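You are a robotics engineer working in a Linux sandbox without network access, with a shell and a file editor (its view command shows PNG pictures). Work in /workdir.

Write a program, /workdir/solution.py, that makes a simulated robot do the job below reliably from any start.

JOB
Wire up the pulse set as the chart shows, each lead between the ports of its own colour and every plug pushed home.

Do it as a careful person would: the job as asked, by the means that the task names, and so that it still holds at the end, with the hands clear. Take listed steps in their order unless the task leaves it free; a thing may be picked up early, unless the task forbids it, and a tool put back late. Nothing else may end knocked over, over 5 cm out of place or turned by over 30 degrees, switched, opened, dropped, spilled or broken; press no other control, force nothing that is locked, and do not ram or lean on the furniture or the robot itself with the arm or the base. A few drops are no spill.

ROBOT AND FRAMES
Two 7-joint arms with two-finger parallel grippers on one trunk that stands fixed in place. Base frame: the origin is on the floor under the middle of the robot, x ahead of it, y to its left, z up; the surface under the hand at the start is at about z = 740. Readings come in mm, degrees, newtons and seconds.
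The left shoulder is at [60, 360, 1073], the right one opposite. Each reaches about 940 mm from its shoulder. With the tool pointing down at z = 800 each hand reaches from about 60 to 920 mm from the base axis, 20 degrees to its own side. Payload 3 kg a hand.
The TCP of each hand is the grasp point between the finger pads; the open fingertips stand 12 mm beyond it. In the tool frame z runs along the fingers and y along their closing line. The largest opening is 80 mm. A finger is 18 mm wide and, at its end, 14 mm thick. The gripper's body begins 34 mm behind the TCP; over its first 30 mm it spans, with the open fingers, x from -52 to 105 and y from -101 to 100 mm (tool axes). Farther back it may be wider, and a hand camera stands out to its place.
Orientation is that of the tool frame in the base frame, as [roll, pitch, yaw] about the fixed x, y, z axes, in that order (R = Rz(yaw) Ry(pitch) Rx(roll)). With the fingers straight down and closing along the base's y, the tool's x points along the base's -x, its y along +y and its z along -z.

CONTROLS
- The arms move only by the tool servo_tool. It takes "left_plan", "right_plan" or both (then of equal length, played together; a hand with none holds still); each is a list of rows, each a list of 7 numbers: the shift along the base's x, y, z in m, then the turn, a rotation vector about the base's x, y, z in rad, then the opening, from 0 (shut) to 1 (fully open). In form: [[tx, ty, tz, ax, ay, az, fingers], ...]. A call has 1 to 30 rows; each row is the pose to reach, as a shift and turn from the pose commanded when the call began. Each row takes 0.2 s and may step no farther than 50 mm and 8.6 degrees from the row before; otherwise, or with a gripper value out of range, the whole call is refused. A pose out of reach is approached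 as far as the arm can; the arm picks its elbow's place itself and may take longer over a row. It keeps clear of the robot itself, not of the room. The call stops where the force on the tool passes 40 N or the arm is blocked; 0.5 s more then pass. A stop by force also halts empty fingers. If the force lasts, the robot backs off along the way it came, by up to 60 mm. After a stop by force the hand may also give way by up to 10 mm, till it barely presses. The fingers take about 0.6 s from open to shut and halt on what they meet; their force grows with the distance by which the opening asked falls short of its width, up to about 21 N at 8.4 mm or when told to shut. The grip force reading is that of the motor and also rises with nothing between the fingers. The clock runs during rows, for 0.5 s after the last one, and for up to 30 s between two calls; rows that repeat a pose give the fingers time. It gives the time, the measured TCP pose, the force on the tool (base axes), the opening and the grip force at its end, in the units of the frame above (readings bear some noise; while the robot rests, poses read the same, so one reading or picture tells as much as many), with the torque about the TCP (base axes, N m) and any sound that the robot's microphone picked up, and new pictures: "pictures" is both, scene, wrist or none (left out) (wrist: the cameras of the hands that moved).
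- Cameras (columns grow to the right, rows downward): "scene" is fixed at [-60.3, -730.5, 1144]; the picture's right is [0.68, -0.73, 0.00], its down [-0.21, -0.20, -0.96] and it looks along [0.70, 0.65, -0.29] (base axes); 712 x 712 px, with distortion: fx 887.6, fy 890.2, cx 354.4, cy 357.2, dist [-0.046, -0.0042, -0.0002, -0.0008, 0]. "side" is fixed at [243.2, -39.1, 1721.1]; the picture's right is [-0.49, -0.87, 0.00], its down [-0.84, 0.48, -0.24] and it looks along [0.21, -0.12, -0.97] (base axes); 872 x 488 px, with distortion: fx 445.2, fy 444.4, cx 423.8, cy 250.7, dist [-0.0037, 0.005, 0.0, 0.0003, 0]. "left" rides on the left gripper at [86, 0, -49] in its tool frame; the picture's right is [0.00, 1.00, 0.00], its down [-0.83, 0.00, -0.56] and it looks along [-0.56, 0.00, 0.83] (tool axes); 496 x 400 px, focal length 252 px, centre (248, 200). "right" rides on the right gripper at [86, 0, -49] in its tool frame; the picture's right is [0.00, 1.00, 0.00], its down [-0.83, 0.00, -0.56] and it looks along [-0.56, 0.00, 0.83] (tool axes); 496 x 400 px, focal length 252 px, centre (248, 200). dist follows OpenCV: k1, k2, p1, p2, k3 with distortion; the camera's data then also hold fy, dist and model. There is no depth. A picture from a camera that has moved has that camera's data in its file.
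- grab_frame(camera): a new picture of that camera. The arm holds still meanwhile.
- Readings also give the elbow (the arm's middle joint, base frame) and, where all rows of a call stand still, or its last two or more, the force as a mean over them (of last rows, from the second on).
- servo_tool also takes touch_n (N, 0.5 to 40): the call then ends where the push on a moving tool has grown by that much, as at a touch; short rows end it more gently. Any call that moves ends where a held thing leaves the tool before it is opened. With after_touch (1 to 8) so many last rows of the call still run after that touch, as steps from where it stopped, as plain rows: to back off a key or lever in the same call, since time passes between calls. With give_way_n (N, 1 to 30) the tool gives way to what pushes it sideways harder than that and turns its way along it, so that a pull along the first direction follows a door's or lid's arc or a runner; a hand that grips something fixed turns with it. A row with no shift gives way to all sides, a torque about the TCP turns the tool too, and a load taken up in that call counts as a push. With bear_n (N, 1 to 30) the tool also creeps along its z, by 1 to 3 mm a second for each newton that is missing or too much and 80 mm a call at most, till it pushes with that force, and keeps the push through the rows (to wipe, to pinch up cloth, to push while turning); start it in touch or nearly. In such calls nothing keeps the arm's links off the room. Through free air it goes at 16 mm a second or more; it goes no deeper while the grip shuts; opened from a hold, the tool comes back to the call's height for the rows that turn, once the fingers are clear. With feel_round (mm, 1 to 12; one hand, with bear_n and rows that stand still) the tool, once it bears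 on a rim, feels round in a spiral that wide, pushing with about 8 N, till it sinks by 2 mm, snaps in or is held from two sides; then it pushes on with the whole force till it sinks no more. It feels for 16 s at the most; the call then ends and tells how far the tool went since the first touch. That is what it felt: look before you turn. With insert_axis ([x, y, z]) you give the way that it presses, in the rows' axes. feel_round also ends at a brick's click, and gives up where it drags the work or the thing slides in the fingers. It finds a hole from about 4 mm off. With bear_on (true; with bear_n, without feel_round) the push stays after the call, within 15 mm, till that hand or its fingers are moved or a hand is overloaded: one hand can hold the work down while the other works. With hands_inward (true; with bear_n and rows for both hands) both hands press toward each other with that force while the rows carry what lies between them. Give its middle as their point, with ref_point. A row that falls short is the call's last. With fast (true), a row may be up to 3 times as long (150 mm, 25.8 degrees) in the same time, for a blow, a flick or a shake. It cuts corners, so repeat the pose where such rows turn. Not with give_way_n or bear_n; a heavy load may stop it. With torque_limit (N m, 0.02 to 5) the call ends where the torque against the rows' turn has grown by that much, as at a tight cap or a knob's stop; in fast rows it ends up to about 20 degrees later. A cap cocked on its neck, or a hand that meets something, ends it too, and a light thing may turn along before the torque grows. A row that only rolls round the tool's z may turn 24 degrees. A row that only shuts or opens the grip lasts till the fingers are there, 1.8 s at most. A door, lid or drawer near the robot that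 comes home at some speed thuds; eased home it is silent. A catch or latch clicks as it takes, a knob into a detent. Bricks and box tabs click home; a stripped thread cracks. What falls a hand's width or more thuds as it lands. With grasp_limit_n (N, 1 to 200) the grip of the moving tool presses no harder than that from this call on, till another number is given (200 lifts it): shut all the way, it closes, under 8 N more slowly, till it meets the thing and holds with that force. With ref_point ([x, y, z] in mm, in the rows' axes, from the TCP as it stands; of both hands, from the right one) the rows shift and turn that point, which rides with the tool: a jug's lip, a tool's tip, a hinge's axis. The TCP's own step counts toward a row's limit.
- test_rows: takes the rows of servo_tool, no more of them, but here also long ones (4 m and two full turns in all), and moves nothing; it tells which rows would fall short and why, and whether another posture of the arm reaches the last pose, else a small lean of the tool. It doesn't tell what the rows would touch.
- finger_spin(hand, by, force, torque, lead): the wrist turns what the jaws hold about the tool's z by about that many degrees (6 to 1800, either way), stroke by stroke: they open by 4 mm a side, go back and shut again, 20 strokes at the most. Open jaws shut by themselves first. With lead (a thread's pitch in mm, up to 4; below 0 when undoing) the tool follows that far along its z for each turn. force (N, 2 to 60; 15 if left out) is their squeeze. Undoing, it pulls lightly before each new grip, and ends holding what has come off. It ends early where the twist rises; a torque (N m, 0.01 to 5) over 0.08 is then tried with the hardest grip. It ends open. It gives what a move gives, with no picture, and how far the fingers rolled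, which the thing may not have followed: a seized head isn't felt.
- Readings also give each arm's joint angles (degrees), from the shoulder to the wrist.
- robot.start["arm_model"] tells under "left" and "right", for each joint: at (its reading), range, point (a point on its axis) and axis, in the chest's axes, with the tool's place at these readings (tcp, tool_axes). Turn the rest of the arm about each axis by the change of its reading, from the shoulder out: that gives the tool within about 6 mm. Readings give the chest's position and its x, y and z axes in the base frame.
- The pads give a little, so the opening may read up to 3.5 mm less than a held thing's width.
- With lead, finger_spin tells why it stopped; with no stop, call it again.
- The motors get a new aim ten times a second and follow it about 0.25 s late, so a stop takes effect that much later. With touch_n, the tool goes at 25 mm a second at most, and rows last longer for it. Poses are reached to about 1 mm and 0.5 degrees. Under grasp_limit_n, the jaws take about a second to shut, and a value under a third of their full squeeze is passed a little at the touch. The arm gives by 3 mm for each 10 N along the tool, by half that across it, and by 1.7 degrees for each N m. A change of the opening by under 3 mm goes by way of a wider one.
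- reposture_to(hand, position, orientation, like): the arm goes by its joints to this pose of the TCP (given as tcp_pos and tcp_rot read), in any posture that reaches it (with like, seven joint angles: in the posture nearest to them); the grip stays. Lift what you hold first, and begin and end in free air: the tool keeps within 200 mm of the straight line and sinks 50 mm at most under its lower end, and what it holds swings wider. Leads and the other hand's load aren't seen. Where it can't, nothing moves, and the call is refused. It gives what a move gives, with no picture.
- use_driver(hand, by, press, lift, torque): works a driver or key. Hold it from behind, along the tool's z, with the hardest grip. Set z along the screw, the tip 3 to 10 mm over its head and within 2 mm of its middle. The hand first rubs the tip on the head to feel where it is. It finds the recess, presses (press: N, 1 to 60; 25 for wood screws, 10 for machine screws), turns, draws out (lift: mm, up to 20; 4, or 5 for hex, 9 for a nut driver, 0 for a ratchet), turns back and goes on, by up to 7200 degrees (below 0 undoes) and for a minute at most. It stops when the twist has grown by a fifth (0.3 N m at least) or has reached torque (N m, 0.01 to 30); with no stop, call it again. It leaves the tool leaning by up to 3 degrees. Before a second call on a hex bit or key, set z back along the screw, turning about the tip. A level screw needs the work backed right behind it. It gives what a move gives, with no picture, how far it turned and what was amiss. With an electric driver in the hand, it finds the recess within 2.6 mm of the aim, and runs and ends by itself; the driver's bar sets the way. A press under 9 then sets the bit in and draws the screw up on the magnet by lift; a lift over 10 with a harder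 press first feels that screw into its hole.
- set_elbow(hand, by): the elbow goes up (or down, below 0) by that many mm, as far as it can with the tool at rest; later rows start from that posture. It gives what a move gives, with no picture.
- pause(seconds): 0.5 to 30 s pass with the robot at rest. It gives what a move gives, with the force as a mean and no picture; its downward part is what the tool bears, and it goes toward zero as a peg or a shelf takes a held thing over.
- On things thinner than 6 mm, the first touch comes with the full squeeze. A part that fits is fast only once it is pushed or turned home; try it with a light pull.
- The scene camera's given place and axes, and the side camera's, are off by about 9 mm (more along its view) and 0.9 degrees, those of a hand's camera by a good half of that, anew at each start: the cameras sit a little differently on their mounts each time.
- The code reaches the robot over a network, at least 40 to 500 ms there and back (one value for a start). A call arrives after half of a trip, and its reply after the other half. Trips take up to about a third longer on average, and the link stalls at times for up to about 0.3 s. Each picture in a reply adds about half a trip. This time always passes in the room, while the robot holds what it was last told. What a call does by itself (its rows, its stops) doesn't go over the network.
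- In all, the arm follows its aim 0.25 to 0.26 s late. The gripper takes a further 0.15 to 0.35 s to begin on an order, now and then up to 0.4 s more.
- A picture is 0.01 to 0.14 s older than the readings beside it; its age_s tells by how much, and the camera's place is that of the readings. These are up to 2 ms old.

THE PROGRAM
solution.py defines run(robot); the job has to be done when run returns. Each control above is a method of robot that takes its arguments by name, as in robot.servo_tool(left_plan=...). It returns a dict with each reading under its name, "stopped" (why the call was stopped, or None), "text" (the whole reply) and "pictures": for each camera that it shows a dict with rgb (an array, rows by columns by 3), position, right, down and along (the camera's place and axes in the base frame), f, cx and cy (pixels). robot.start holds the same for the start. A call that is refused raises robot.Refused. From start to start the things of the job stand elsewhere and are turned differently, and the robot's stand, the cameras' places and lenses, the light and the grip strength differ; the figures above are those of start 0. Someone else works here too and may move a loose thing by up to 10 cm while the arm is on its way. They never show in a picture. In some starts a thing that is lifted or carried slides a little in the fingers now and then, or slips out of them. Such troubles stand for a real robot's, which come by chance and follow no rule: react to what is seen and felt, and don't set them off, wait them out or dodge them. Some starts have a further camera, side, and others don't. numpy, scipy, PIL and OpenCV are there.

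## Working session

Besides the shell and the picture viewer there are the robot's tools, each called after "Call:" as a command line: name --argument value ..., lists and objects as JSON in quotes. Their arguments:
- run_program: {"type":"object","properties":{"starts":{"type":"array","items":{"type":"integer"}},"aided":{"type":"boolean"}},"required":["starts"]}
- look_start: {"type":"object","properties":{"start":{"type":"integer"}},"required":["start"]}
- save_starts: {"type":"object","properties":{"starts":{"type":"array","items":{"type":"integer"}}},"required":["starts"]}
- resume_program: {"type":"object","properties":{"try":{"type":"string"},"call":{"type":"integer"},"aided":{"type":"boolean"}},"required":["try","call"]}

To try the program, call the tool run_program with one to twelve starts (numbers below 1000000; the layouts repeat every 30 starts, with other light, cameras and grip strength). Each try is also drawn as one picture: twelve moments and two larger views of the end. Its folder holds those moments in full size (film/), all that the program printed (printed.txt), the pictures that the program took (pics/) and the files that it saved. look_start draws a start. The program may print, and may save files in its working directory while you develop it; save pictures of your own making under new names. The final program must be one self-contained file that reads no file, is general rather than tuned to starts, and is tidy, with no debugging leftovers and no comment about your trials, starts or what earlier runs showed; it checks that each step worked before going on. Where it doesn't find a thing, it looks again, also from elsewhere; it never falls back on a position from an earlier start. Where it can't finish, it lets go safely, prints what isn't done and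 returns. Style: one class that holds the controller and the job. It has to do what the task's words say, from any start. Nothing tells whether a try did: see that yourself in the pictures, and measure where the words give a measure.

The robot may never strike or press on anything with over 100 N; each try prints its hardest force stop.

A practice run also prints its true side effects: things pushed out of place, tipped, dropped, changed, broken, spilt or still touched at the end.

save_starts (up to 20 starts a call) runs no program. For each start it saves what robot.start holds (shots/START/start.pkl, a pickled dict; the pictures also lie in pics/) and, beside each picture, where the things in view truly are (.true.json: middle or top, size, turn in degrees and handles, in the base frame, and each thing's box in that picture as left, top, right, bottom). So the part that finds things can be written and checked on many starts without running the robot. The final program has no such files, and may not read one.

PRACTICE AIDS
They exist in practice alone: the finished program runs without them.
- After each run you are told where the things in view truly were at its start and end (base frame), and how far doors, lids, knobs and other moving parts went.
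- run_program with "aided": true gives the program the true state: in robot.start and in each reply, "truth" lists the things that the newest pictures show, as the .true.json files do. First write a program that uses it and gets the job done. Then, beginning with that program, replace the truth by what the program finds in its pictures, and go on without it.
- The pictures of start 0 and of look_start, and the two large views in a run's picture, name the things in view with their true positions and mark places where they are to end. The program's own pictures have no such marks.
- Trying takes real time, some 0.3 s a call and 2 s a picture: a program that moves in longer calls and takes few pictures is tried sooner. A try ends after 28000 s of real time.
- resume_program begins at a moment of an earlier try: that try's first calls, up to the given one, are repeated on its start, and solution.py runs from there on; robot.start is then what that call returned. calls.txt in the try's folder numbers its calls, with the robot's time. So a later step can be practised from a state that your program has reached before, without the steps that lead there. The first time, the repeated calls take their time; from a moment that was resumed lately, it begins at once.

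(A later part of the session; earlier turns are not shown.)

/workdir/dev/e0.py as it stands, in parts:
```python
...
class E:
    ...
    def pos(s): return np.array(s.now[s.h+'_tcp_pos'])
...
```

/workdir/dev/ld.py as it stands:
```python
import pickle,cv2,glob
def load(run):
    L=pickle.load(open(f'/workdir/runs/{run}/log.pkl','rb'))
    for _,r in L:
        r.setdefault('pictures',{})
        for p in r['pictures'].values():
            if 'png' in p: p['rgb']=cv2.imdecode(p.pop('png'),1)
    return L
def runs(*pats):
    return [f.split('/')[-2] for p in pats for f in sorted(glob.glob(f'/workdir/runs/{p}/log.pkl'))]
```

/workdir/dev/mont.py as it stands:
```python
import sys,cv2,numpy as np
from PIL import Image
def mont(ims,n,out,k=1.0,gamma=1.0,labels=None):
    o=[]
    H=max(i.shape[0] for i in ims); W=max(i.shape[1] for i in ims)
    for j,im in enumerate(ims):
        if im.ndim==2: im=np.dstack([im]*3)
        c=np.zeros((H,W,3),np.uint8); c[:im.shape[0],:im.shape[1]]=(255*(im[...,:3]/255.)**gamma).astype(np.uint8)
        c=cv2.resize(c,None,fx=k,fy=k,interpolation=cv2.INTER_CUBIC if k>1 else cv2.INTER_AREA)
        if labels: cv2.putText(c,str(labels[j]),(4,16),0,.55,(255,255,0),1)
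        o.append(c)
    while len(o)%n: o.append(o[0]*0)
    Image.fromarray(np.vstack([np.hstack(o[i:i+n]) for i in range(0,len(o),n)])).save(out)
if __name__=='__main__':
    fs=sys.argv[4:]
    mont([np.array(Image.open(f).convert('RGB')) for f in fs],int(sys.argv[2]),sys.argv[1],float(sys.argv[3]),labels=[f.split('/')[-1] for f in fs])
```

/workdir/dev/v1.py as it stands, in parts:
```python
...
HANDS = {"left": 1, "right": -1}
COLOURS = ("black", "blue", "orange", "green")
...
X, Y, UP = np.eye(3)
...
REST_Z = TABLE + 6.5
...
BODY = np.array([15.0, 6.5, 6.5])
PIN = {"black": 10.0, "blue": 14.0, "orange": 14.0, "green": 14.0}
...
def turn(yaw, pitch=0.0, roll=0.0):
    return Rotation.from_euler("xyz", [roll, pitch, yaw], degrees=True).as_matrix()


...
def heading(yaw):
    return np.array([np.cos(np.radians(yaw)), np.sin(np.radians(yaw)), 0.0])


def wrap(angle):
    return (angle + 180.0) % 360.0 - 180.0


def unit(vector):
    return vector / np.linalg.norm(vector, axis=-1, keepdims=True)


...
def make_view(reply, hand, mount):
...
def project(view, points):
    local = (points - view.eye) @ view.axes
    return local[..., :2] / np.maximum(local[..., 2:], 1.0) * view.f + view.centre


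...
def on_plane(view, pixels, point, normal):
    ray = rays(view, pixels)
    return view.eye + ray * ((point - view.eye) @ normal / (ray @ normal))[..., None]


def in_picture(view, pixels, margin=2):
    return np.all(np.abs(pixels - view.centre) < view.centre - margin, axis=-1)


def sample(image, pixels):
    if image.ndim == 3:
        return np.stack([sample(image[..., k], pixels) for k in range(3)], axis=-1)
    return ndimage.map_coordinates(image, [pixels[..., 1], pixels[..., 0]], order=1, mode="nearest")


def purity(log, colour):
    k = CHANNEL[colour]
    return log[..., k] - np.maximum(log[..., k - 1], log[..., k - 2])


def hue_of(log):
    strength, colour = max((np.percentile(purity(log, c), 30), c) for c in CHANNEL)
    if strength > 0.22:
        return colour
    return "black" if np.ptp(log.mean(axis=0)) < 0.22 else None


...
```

Call:
resume_program --try "007_start3" --call 135 --aided true

```text
start 3: the program crashed; ended at 321 s after 6 calls; force stops 0; side effects: black lead b is still touched; picture: runs/015_start3/film.png
truly, at the start (base frame, mm): black lead middle [504.0, 4.0, 744.0]; black plug middle [604.0, -23.0, 746.0], turned -79.0 degrees; black plug middle [585.0, 68.0, 746.0], turned -78.0 degrees; blue lead middle [528.0, 109.0, 742.0]; blue plug middle [683.0, -8.0, 746.0], turned -87.0 degrees; blue plug middle [670.0, 241.0, 746.0], turned -87.0 degrees; orange lead middle [533.0, -167.0, 742.0]; orange plug middle [681.0, -43.0, 746.0], turned -90.0 degrees; orange plug middle [681.0, -292.0, 746.0], turned -90.0 degrees; green lead middle [598.0, -186.0, 743.0]; green plug middle [700.0, -159.0, 746.0], turned -101.0 degrees; green plug middle [682.0, -250.0, 746.0], turned -101.0 degrees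; blue palm pad middle [806.0, 263.0, 770.0], turned -67.0 degrees; yellow peg middle [520.0, 391.0, 761.0], turned 90.0 degrees; orange palm pad middle [803.0, -294.0, 770.0], turned -81.0 degrees; blue peg middle [480.0, 391.0, 761.0], turned 90.0 degrees
truly, at the end (base frame, mm): black lead middle [619.0, 137.0, 749.0]; black plug middle [547.0, 35.0, 746.0], turned 177.0 degrees; black plug middle [761.0, 123.0, 766.0], turned -87.0 degrees; blue lead middle [528.0, 109.0, 742.0]; blue plug middle [683.0, -8.0, 746.0], turned -88.0 degrees; blue plug middle [670.0, 241.0, 746.0], turned -87.0 degrees; orange lead middle [567.0, -258.0, 745.0]; orange plug middle [721.0, -308.0, 766.0], turned -81.0 degrees; orange plug middle [681.0, -292.0, 746.0], turned -90.0 degrees; green lead middle [661.0, -143.0, 749.0]; green plug middle [768.0, -102.0, 766.0], turned -88.0 degrees; green plug middle [742.0, -193.0, 746.0], turned -89.0 degrees; battery pack middle [837.0, 130.0, 763.0], turned -84.0 degrees; blue palm pad middle [806.0, 263.0, 770.0], turned -67.0 degrees; pulse controller middle [836.0, -31.0, 765.0], turned -88.0 degrees; wiring chart middle [1054.0, 16.0, 873.0], turned -90.0 degrees
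 [3.2 1.2 0.5] F [-2.9  0.2  0.6] M [-0.02 -0.01 -0.03] o 12.0 short 7.5 box [837.0, 131.0, 763.0] 7.0 tilt 0 plug tilt 90 
push 8 [12.7  0.5 -0.2] F [-8.2  1.1  7.6] M [ 0.04 -0.07  0.09] o 12.0 short 0.4 box [839.0, 130.0, 763.0] 8.0 tilt 0 plug tilt 90 ['heard: snap']

after [12.7  0.5 -0.2] F [-7.6  1.2  7.7] M [-0.01 -0.09  0.06] o 12.0  
up [12.7  0.5 -0.2] F [-5.4 -0.2  4.1] M [ 0.03 -0.03  0.07] o 12.0  
pull [10.5  1.2 -0.4] F [ 4.4 -0.1  3.4] M [ 0.03 -0.09  0.04] o 12.0 short 0.3 box [837.0, 130.0, 763.0] 6.0 tilt 0 plug tilt 90 
Traceback (most recent call last):
  File "solution.py", line 42, in run
    e.go([[0,0,0,22]]*4,'open',pic=True)
    ~~~~^^^^^^^^^^^^^^^^^^^^^^^^^^^^^^^^
  File "solution.py", line 18, in go
    s.now=s.r.servo_tool(**{s.h+'_plan':R},pictures='wrist' if pic else 'none',**kw)
          ~~~~~~~~~~~~~~^^^^^^^^^^^^^^^^^^^^^^^^^^^^^^^^^^^^^^^^^^^^^^^^^^^^^^^^^^^^
Refused: row 1 steps farther than a row can; nothing moved
```

Call:
resume_program --try "007_start7" --call 181 --aided true

```text
start 7: the program crashed; ended at 429 s after 8 calls; force stops 0; side effects: blue lead a is still touched; picture: runs/016_start7/film.png
truly, at the start (base frame, mm): black lead middle [482.0, 103.0, 743.0]; black plug middle [563.0, 40.0, 746.0], turned -101.0 degrees; black plug middle [581.0, 131.0, 746.0], turned -101.0 degrees; blue lead middle [372.0, 47.0, 742.0]; blue plug middle [540.0, -49.0, 746.0], turned -80.0 degrees; blue plug middle [495.0, 196.0, 746.0], turned -80.0 degrees; orange lead middle [458.0, -207.0, 742.0]; orange plug middle [612.0, -90.0, 746.0], turned -93.0 degrees; orange plug middle [601.0, -339.0, 746.0], turned -93.0 degrees; green lead middle [516.0, -220.0, 743.0]; green plug middle [603.0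, -161.0, 746.0], turned -82.0 degrees; green plug middle [616.0, -253.0, 746.0], turned -82.0 degrees; orange palm pad middle [717.0, -341.0, 770.0], turned -95.0 degrees; tone speaker middle [731.0, -224.0, 765.0], turned -84.0 degrees; blue palm pad middle [727.0, 206.0, 770.0], turned -84.0 degrees; battery pack middle [725.0, 86.0, 763.0], turned -92.0 degrees
truly, at the end (base frame, mm): black lead middle [536.0, 110.0, 748.0]; black plug middle [646.0, 90.0, 766.0], turned -93.0 degrees; black plug middle [604.0, 145.0, 746.0], turned -101.0 degrees; blue lead middle [453.0, 133.0, 745.0]; blue plug middle [667.0, 199.0, 761.0], turned -83.0 degrees; blue plug middle [495.0, 196.0, 746.0], turned -80.0 degrees; orange lead middle [483.0, -289.0, 745.0]; orange plug middle [636.0, -334.0, 766.0], turned -95.0 degrees; orange plug middle [600.0, -339.0, 746.0], turned -92.0 degrees; green lead middle [582.0, -187.0, 749.0]; green plug middle [678.0, -138.0, 766.0], turned -84.0 degrees; green plug middle [673.0, -219.0, 746.0], turned -81.0 degrees; blue palm pad middle [751.0, 209.0, 770.0], turned -84.0 degrees; battery pack middle [723.0, 86.0, 763.0], turned -93.0 degrees; bear body middle [608.0, 404.0, 754.0], turned -82.0 degrees; bear arm middle [493.0, 400.0, 748.0], turned -86.0 degrees
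 [2.9 0.1 0.1] F [-2.3  0.3  0.1] M [ 0.03 -0.   -0.01] o 12.1 short 7.6 box [727.0, 206.0, 770.0] 7.0 tilt 0 plug tilt 93 
push 8 [13.2 -0.3 -3.6] F [-4.9  0.5  6. ] M [0.   0.02 0.01] o 12.1 short 4.6 box [734.0, 207.0, 770.0] 7.0 tilt 0 plug tilt 99 
push 10 [21.2 -0.6 -3.9] F [-9.3  0.6 10.4] M [ 0.   -0.05  0.04] o 12.1 short 5.6 box [743.0, 208.0, 770.0] 7.0 tilt 0 plug tilt 99 
push 12 [31.6 -1.  -4.2] F [-9.5  0.2 11.4] M [ 0.   -0.08 -0.02] o 12.2 short 5.6 box [753.0, 209.0, 770.0] 7.0 tilt 0 plug tilt 100 

after [31.7 -1.  -4.2] F [-9.8  0.1 11.1] M [ 0.04 -0.08  0.  ] o 12.2  
up [31.7 -1.  -4.1] F [-7.9  0.2  7.7] M [ 0.01 -0.    0.  ] o 12.2  
pull [29.5 -0.3 -4.5] F [ 3.9 -1.1  3.8] M [-0.03  0.   -0.08] o 12.2 short 5.6 box [751.0, 209.0, 770.0] 6.0 tilt 0 plug tilt 100 
Traceback (most recent call last):
  File "solution.py", line 42, in run
    e.go([[0,0,0,22]]*4,'open',pic=True)
    ~~~~^^^^^^^^^^^^^^^^^^^^^^^^^^^^^^^^
  File "solution.py", line 18, in go
    s.now=s.r.servo_tool(**{s.h+'_plan':R},pictures='wrist' if pic else 'none',**kw)
          ~~~~~~~~~~~~~~^^^^^^^^^^^^^^^^^^^^^^^^^^^^^^^^^^^^^^^^^^^^^^^^^^^^^^^^^^^^
Refused: row 1 steps farther than a row can; nothing moved
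```

```bash
cd /workdir && sed -n '/CONNECT blue box/,$p' runs/007_start7/printed.txt | grep -v err | cut -c1-200 | head -30; cd dev; python3 -c "
from ld import *
from mont import *
for s in (0,3,4,7):
    L=load('007_start%d'%s)
    print(s,[max(r.get(h+'_gripper_force',0) for _,r in L) for h in ('left','right')])
ks=[169,170,171,174,175,176,177,178,179,180,181,182]
ks=[k for k in ks if L[k][1]['pictures']]
mont([L[k][1]['pictures']['left']['rgb'] for k in ks],4,'m.png',1,0.7,ks)
"
```

```text
CONNECT blue box namespace(pos=array([642.0038053 , -35.08715574, 746.        ]), yaw=5.0)
   #169 connect>look>move 378.4 l [686.0, -28.8, 819.8] [179.9, 0.1, -175.1] F [0.31, -0.04, -0.06] o 80.2 {'pictures': 'wrist'}
   #170 connect>look>move 379.9 l [642.4, -34.0, 821.1] [179.8, -0.1, -175.1] F [-0.64, -0.1, -0.16] o 24.2 {'pictures': 'wrist'}
   #171 connect>look>move 381.6 l [641.9, -35.0, 783.8] [179.8, -0.1, -175.1] F [0.35, -0.13, -0.21] o 24.2 {'pictures': 'wrist'}
   #172 run>connect>move 383.8 l [642.0, -34.5, 754.9] [179.8, -0.1, -175.1] F [0.0, -0.6, -1.0] o 24.2 {'touch_n': 4}
   #173 run>connect>move 385.3 l [641.9, -34.5, 754.8] [179.8, -0.2, -175.1] F [-0.21, 0.06, 0.03] o 12.2 
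   #174 connect>look>move 386.6 l [641.9, -34.5, 754.8] [179.8, -0.2, -175.1] F [-0.09, 0.19, 0.09] o 12.2 {'pictures': 'wrist'}
TIP [-29.0522363   0.          8.3      ]
   #175 connect>look>move 388.2 l [642.1, -33.8, 814.7] [-180.0, 0.1, -175.1] F [-0.43, -0.11, 0.2] o 12.2 {'pictures': 'wrist'}
   #176 connect>look>move 391.8 l [589.1, 193.2, 815.0] [180.0, 0.0, -173.4] F [-0.23, 0.2, -0.04] o 12.2 {'pictures': 'wrist'}
PORT NOT SEEN
   #177 connect>look>move 396.2 l [604.4, 195.0, 775.4] [180.0, 0.0, -173.3] F [-0.01, -0.15, -0.36] o 12.2 {'pictures': 'wrist'}
        ring [-2.74 -2.56  0.  ] -0.02 0.9583333333333334 -0.04
   #178 connect>look>move 397.8 l [614.8, 193.6, 773.8] [180.0, 0.0, -173.3] F [0.13, 0.1, -0.18] o 12.2 {'pictures': 'wrist'}
        ring [ 0.29 -0.07  0.  ] 0.01 0.9166666666666666 -0.02
   #179 connect>look>move 399.2 l [621.9, 194.1, 773.8] [180.0, 0.0, -173.3] F [0.2, -0.11, -0.16] o 12.2 {'pictures': 'wrist'}
        ring [0.66 0.04 0.  ] 0.13 0.75 -0.05
   #180 connect>look>move 400.7 l [628.1, 195.4, 774.7] [180.0, 0.0, -173.3] F [0.09, -0.02, -0.11] o 12.2 {'pictures': 'wrist'}
GAP [-4.63  0.49  0.4 ]
STATE before short of home 19.5 [727.0, 206.0, 770.0] 6.0 in hand [-0.   0.5 -7.7] 
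   #181 connect>look>move 402.9 l [637.2, 195.7, 773.5] [180.0, 0.0, -173.3] F [-2.38, 0.2, 0.28] o 12.2 {'pictures': 'wrist'}
STATE entered short of home 10.6 [727.0, 206.0, 770.0] 7.0 in hand [-0.2  0.2 -8.5] 
   #182 connect>look>move 405.1 l [648.8, 196.8, 773.6] [-179.9, -0.1, -173.4] F [-2.94, -0.63, 0.55] o 12.2 {'pictures': 'wrist'}
STATE push0 short of home 4.5 [733.0, 206.0, 770.0] 7.0 in hand [ 0.2  0.1 -8.6] 
   #183 connect>look>move 406.7 l [651.8, 197.2, 773.6] [-179.9, 0.0, -173.4] F [-4.59, -0.7, 2.32] o 12.2 {'pictures': 'wrist'}
STATE push1 short of home 4.6 [736.0, 207.0, 770.0] 7.0 in hand [ 0.2 -0.3 -8.6] 
   #184 connect>look>move 408.3 l [654.7, 197.5, 773.5] [-179.9, 0.1, -173.3] F [-5.55, -0.37, 4.58] o 12.2 {'pictures': 'wrist'}
STATE push2 short of home 4.5 [739.0, 207.0, 770.0] 7.0 in hand [ 0.3  0.3 -8.5] 
   #185 connect>look>move 409.9 l [658.5, 198.1, 772.9] [-179.9, 0.1, -173.4] F [-5.6, -0.92, 4.53] o 12.2 {'pictures': 'wrist'}
STATE push3 short of home 3.6 [742.0, 208.0, 770.0] 7.0 in hand [ 0.5 -0.3 -8.9] 
0 [21.4, 21.6]
3 [44.4, 44.6]
4 [33.7, 34.1]
7 [23.7, 23.7]
```

View /workdir/dev/m.png

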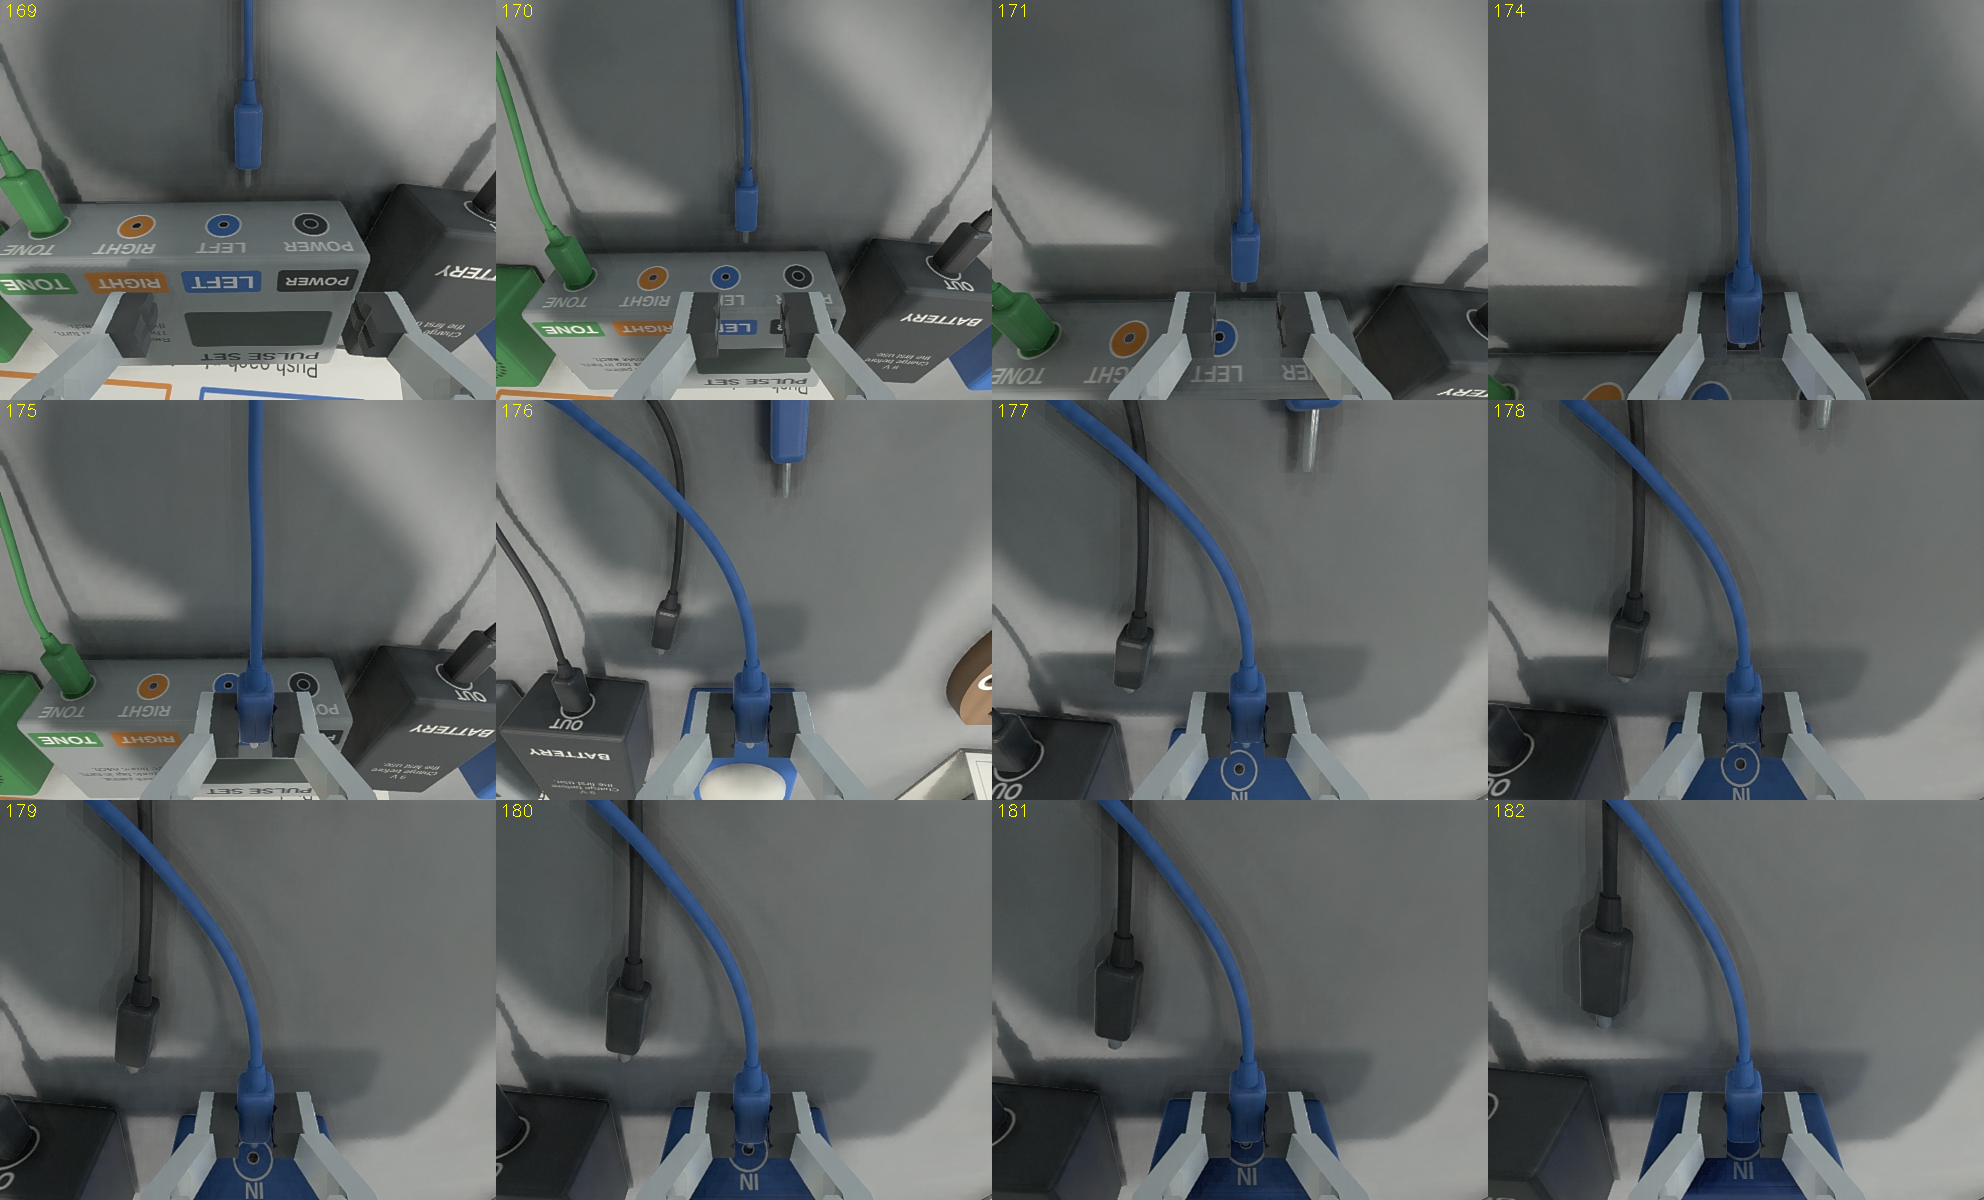

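```bash
cd /workdir/dev; python3 -c "
from ld import *
from mont import *
import numpy as np
ims=[]
for s in (7,4):
    L=load('007_start%d'%s)
    for lo,hi in ((79.6,80.4),(23.6,24.4)):
      for h in ('left',):
        A=np.array([r['pictures'][h]['rgb'] for _,r in L if h in r['pictures'] and lo<r[h+'_opening']<hi]).astype(float)
        m=A.mean(0)
        c=m[280:370,340:430] if lo>70 else m[280:370,203:293]
        ims.append(np.clip(c*2.2,0,255))
mont(ims,2,'m.png',7,0.8)
"
```

```text
(no output)
```

View /workdir/dev/m.png

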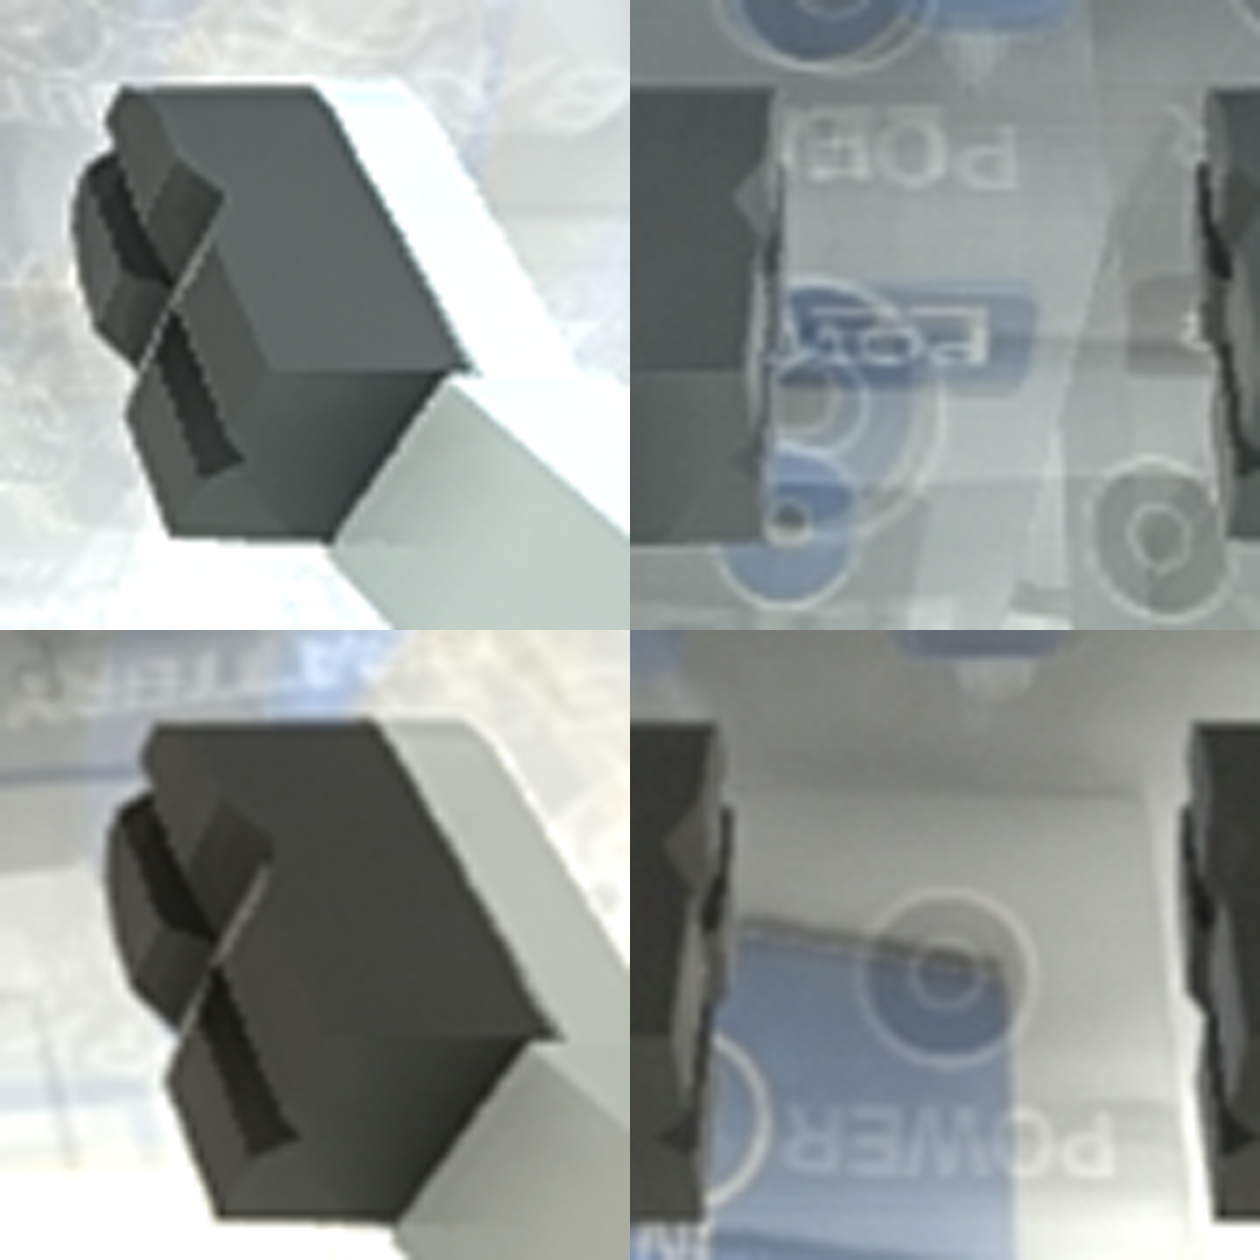

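```bash
cd /workdir/dev; ls ../shots/1/pics; python3 -c "
from mont import *
import pickle
ims=[pickle.load(open('../shots/%d/start.pkl'%s,'rb'))['pictures']['left']['rgb'] for s in range(30)]
mont(ims,6,'m.png',.62,1,list(range(30)))
"; cat t_ring.py | head -20
```

```text
000_left.json
000_left.png
000_left.true.json
000_right.json
000_right.png
000_right.true.json
000_scene.json
000_scene.png
000_scene.true.json
000_side.json
000_side.png
000_side.true.json
import sys,time; sys.path.insert(0,'dev')
import pickle
from v1 import *
from mont import mont
BOX={'black':'battery pack','blue':'blue palm pad','orange':'orange palm pad','green':'tone speaker'}
def true_port(truth,name):
    n='pulse controller' if name[1]=='controller' else BOX[name[0]]
    for t in truth or []:
        if t['name']==n:
            yaw=t['yaw']+90; f=np.array(t['centre'])-heading(yaw)*t['size'][1]/2
            if name[1]=='controller': f+=heading(yaw+90)*(69-46*COLOURS.index(name[0]))
            return at_height(f,PORT_Z),yaw
if __name__=='__main__':
  for run in sys.argv[1:]:
    L=pickle.load(open(f'runs/{run}/log.pkl','rb'))
    for h in HANDS:
        S=[]
        for tag,r in L:
            if h in r['pictures']:
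                t=time.time(); v=make_view(r,h,np.zeros(6)); f=find_ports(v)
```

View /workdir/dev/m.png

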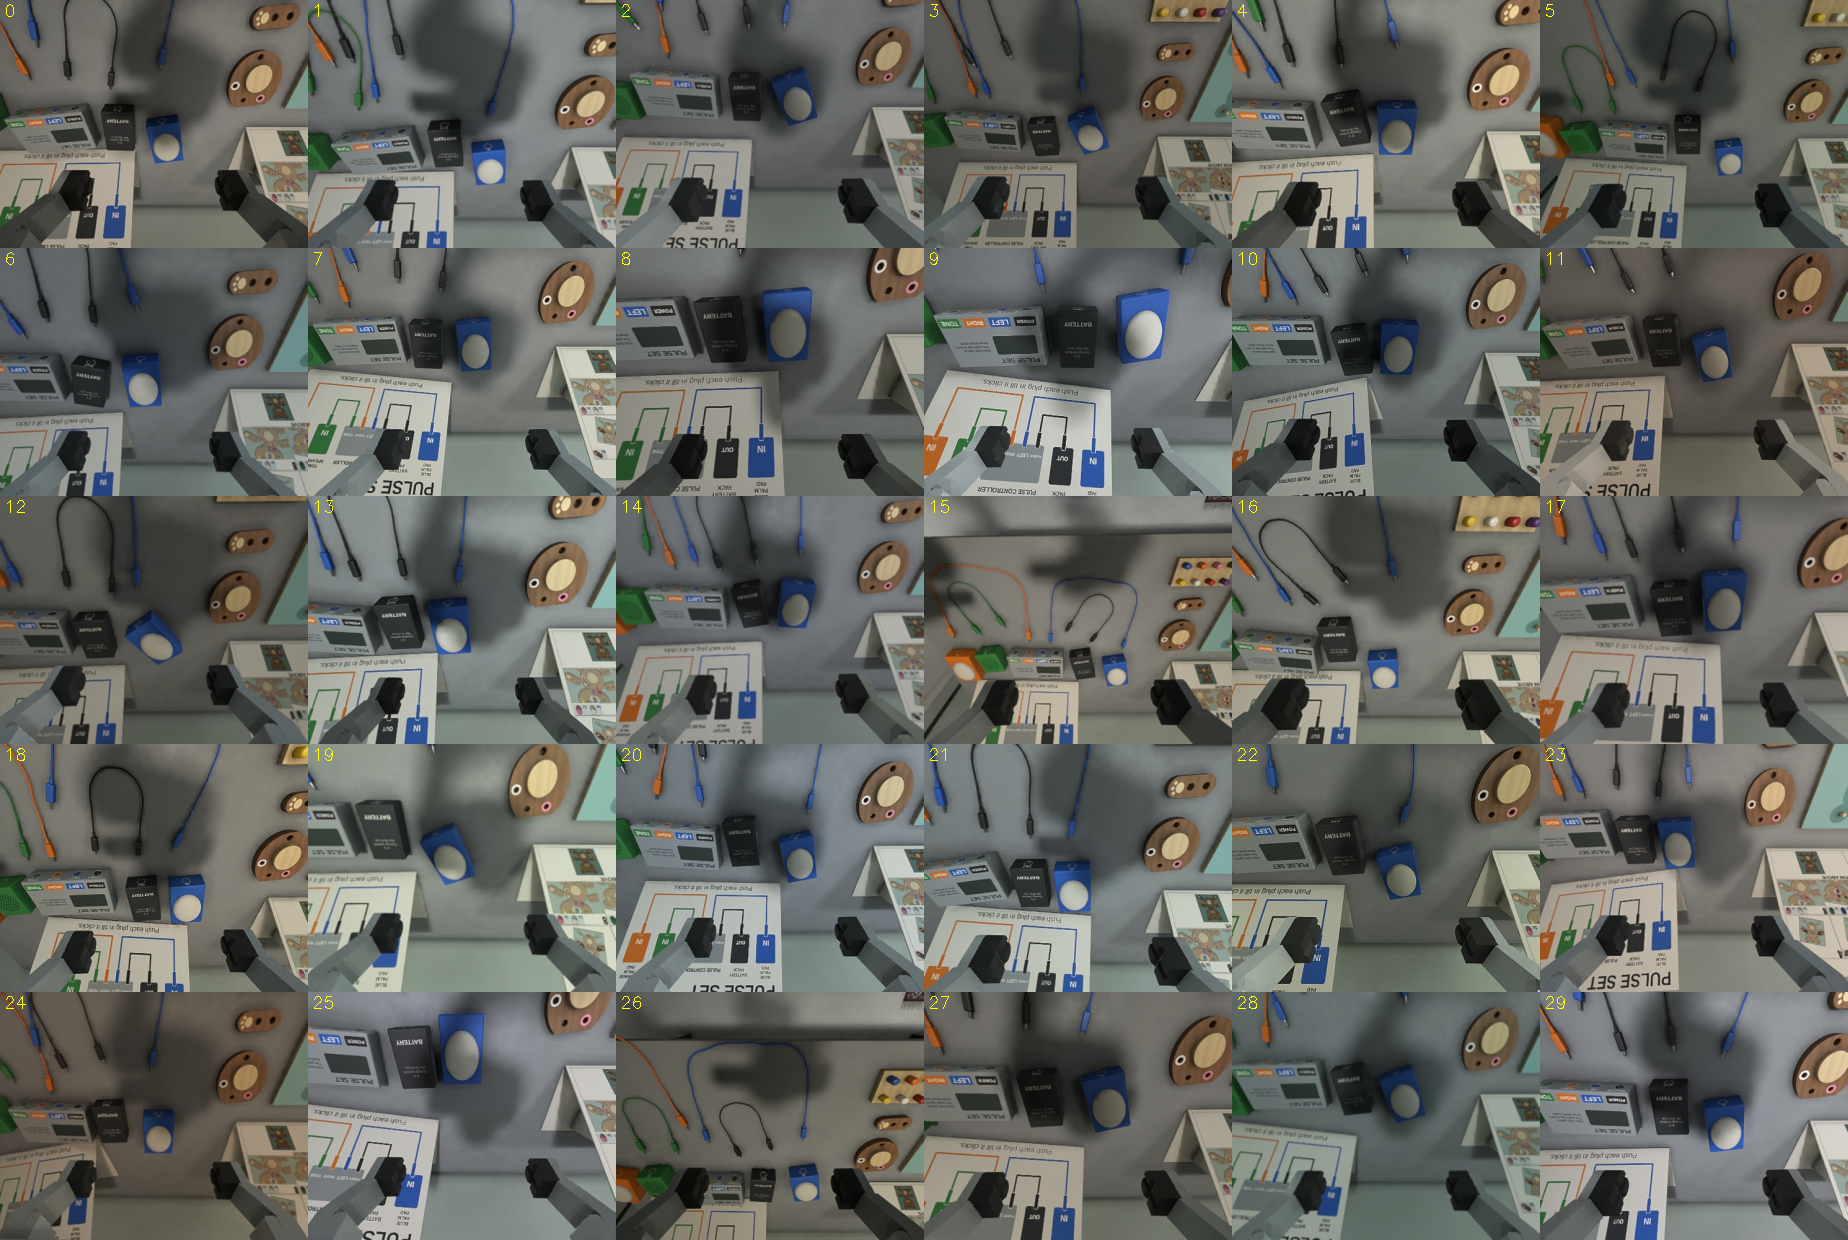

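```bash
cd /workdir/dev; cat > v2.py <<'E'


EDGE = 2.0
CORNERS = (np.indices((2, 2, 2)).reshape(3, -1).T * 2 - 1) * (BODY - EDGE)
TAIL = ((-20.0, 3.5), (-23.0, 3.1), (-26.0, 2.8), (-30.0, 2.0))


def ink_of(view, colour):
    log = cv2.GaussianBlur(view.log, (0, 0), 0.7)
    return -2.5 * log.max(axis=2) if colour == "black" else purity(log, colour)


def outline(view, plug):
    eye = (view.eye - plug.pos) @ plug.rot
    sight = unit(-eye)
    across = unit(np.cross(sight, X))
    ahead = np.cross(across, sight)
    spread = (CORNERS - eye) / ((CORNERS - eye) @ sight)[:, None]
    marks = []
    for side in (-1, 1):
        for part, angle in (("nose", 5), ("nose", 20), ("nose", 45), ("shoulder", 125), ("shoulder", 145)):
            normal = ahead * np.cos(np.radians(angle)) + side * across * np.sin(np.radians(angle))
            marks.append((part, CORNERS[np.argmax(spread @ normal)] + EDGE * normal, normal))
        normals = side * unit(np.cross(CORNERS - eye, X))
        k = np.argmin(normals @ sight)
        for x in np.linspace(-11, 11, 6):
            marks.append((f"side{side}", np.r_[x, CORNERS[k, 1:]] + EDGE * normals[k], normals[k]))
        marks += [(f"tail{side}", x * X + radius * side * across, side * across) for x, radius in TAIL]
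    parts, points, normals = map(np.array, zip(*marks))
    return plug.pos + points @ plug.rot.T, normals @ plug.rot.T, parts


def likeness(contrast, parts):
    marks = np.tanh(2.5 * contrast)
    each = np.sort([marks[..., parts == part].mean(axis=-1) for part in set(parts)], axis=0)
    return (each.mean(axis=0) + each[:2].mean(axis=0)) / 2


def blobs(view, ink):
    span = np.arange(-330, 330, 1.5)
    middle = on_plane(view, view.centre, REST_Z * UP, UP)
    table = middle + span[:, None, None] * X + span[:, None] * Y
    pixels = project(view, table)
    flat = cv2.remap(ink, pixels.astype(np.float32), None, cv2.INTER_LINEAR, borderMode=cv2.BORDER_REPLICATE)
    thick, wide = (cv2.morphologyEx(flat, cv2.MORPH_OPEN, cv2.getStructuringElement(cv2.MORPH_ELLIPSE, (n, n)))
                   for n in (7, 19))
    lumps = cv2.GaussianBlur(thick - wide, (0, 0), 4) * in_picture(view, pixels)
    peaks = np.argwhere((lumps > 0.1) & (lumps == ndimage.maximum_filter(lumps, 9)))
    return [table[p] for p in sorted(map(tuple, peaks), key=lambda p: -lumps[p])[:16]]


def match_plug(view, ink, spot):
    span = np.arange(-9, 9.1, 1.5)
    shifts = (span[:, None, None] * X + span[:, None] * Y).reshape(-1, 3)
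    slides = (project(view, spot + shifts) - project(view, spot))[:, None]
    found = []
    for yaw in range(-180, 180, 10):
        plug = SimpleNamespace(pos=spot, rot=turn(yaw))
        points, normals, parts = outline(view, plug)
        inner, outer = (sample(ink, project(view, points + normals * gap) + slides) for gap in (-2, 2))
        scores = likeness(inner - outer, parts)
        found.append(SimpleNamespace(pos=spot + shifts[scores.argmax()], rot=plug.rot, score=scores.max()))
    return max(found, key=lambda plug: plug.score)


def fit_plug(views, colour, guess, play, reaches=(3.0, 2.0, 1.2), skip=()):
    inks = [ink_of(view, colour) for view in views]
    play = np.r_[play[:3], np.radians(play[3:]), 0.15]
    change = np.zeros(7)
    plug = SimpleNamespace(pos=guess.pos, rot=guess.rot, colour=colour)
    for reach in reaches:
        steps = np.arange(-reach, reach + 0.01, 0.1)
        slopes, offsets, weights = [], [], []
        for view, ink in zip(views, inks):
            points, normals, parts = outline(view, plug)
            pixels = project(view, points[:, None] + normals[:, None] * steps[:, None])
            fall = -ndimage.gaussian_filter1d(sample(ink, pixels), 2, axis=1, order=1, mode="nearest")
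            sharp = np.maximum(fall - 0.5 * fall.max(axis=1, keepdims=True), 1e-9)
            offsets.append(sharp @ steps / sharp.sum(axis=1))
            weights.append(np.clip(fall.max(axis=1) / 0.015, 0, 1) * in_picture(view, pixels).all(axis=1)
                           * 400 / np.linalg.norm(plug.pos - view.eye) * ~np.isin(parts, skip))
            slopes.append(np.c_[normals @ guess.rot, np.cross(points - plug.pos, normals) @ guess.rot,
                                np.ones(len(points))])
        slopes, weights = np.vstack(slopes), np.concatenate(weights)
        wanted = np.concatenate(offsets) + slopes[:, :6] @ change[:6]
        trust = weights
        for _ in range(5):
            rows = slopes * play * trust[:, None]
            change = play * np.linalg.solve(rows.T @ rows + np.eye(7), rows.T @ (wanted * trust))
            trust = weights / np.hypot(1, (slopes @ change - wanted) * weights / 1.5)
        plug.pos = guess.pos + guess.rot @ change[:3]
        plug.rot = guess.rot @ Rotation.from_rotvec(change[3:6]).as_matrix()
    points, normals, parts = outline(views[-1], plug)
    inner, outer = (project(views[-1], points + normals * gap) for gap in (-1.5, 1.5))
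    contrast = (sample(inks[-1], inner) - sample(inks[-1], outer)) * in_picture(views[-1], outer, 0)
    plug.score = likeness(contrast, parts)
    plug.yaw = np.degrees(np.arctan2(plug.rot[1, 0], plug.rot[0, 0]))
    plug.pitch = -np.degrees(np.arcsin(plug.rot[2, 0]))
    plug.distance = np.linalg.norm(plug.pos - views[-1].eye)
    plug.res = (wanted - slopes[:, :6] @ change[:6])[-len(points):]
    plug.misfit = np.mean(np.minimum(np.abs(plug.res - change[6]), 1.0))
    return plug


ON_TABLE = (20, 20, 0.01, 0.01, 0.01, 20)


def find_plugs(view, colour):
    ink = ink_of(view, colour)
    found = []
    for spot in blobs(view, ink):
        if hue_of(sample(view.log, project(view, spot + CORNERS / (BODY - EDGE) * 2))) != colour:
            continue
        plug = match_plug(view, ink, spot)
        if plug.score > 0.2:
            plug = fit_plug([view], colour, plug, ON_TABLE)
            if plug.score > 0.2 and all(np.linalg.norm(plug.pos - other.pos) > 10 for other in found):
                found.append(plug)
    return found
E
cat > t_plug.py <<'E'
import sys,time,pickle
exec(open('v1.py').read()+open('v2.py').read())
from ld import *
from mont import mont
import re
def mounts(run):
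    M={h:np.zeros(6) for h in HANDS}
    for l in open(f'../runs/{run}/printed.txt'):
        m=re.match(r'MOUNT (\w+) \[(.*?)\]',l)
        if m: M[m[1]]=np.array(m[2].split(),float)
    return M
def true_plugs(r,colour):
    return [SimpleNamespace(pos=np.array(t["centre"])-heading(t["yaw"]+90)*(PIN[colour]/2-6),yaw=wrap(t["yaw"]+90),tilt=t['tilt']) for t in r.get('truth') or [] if t['name']==colour+' plug']
def draw(v,plugs,k=1):
    im=cv2.resize((255*np.clip(v.rgb/200,0,1)**.6).astype(np.uint8),None,fx=k,fy=k,interpolation=cv2.INTER_CUBIC)
    for p in plugs:
        for q in project(v,outline(v,p)[0]): cv2.circle(im,tuple(int(x) for x in np.round((q+.5)*k-.5)),1,(255,0,0),-1)
    return im
def crop(v,p,k=3,s=45):
    c=np.round(project(v,p.pos-5*p.rot[:,0])).astype(int); im=np.pad(draw(v,[p],k),((s*k,s*k),(s*k,s*k),(0,0)))
    c=np.clip(c,0,[495,399])
    return im[c[1]*k:(c[1]+2*s)*k,c[0]*k:(c[0]+2*s)*k]
if __name__=='__main__':
    R=[];bad=[];lab=[]
    for run in runs(*sys.argv[1:]):
        L=load(run); M=mounts(run)
        for k,(tag,r) in enumerate(L):
            for h in HANDS:
                if h not in r['pictures'] or r[h+'_opening']<23 or r[h+'_tcp_pos'][2]<800 or r[h+'_tcp_pos'][2]>950: continue
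                v=make_view(r,h,M[h]); t=time.time()
                for c in COLOURS:
                    P=find_plugs(v,c); T=true_plugs(r,c)
                    for p in P:
                        q=min(T,key=lambda q:np.linalg.norm(project(v,q.pos)-project(v,p.pos)))
                        near=np.linalg.norm(project(v,q.pos)-project(v,p.pos))<15
                        kind='up' if near and q.pos[2]>755 else 'ok' if near and abs(wrap(p.yaw-q.yaw))<20 else 'false'
                        R.append((c,kind,p.score,p.misfit,p.distance,*((p.pos-q.pos)@turn(q.yaw))[:2],wrap(p.yaw-q.yaw)))
                        if kind=='false' and p.score>.4 or kind=='ok' and p.score<.45 and p.distance<300 and in_picture(v,project(v,outline(v,p)[0])).all(): bad.append(crop(v,p,2)); lab.append('%s %s %.2f %.2f'%(kind[0],c[:3],p.score,p.misfit))
                    for q in T:
                        q.rot=turn(q.yaw)
                        if q.pos[2]<755 and np.linalg.norm(q.pos-v.eye)<300 and in_picture(v,project(v,outline(v,q)[0])).all() and not any(np.linalg.norm(p.pos-q.pos)<10 for p in P):
                            R.append((c,'miss',0,0,0,0,0,0)); bad.append(crop(v,q,2)); lab.append('miss %s %s %d'%(c[:3],run[-2:],k))
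        print(run,time.time()-t)
    for c in COLOURS:
        for kind in ('ok','up','false','miss'):
            A=np.array([x[2:] for x in R if x[:2]==(c,kind) and x[4]<320])
            if len(A): print(c,kind,len(A),'score',np.percentile(A[:,0],[5,50,95]).round(2),'misfit',np.percentile(A[:,1],[5,50,95]).round(2),*(('err',np.median(A[:,3:],0).round(1),np.percentile(abs(A[:,3:]),90,0).round(1)) if kind=='ok' else ()))
    print(len(bad)); mont(bad[:60],10,'m.png',1,1,lab)
E
time python3 t_plug.py '007_*'
```

```text
bash:  2074 Killed                     python3 t_plug.py '007_*'

real	5m34.077s
user	2m53.178s
sys	0m52.566s
```

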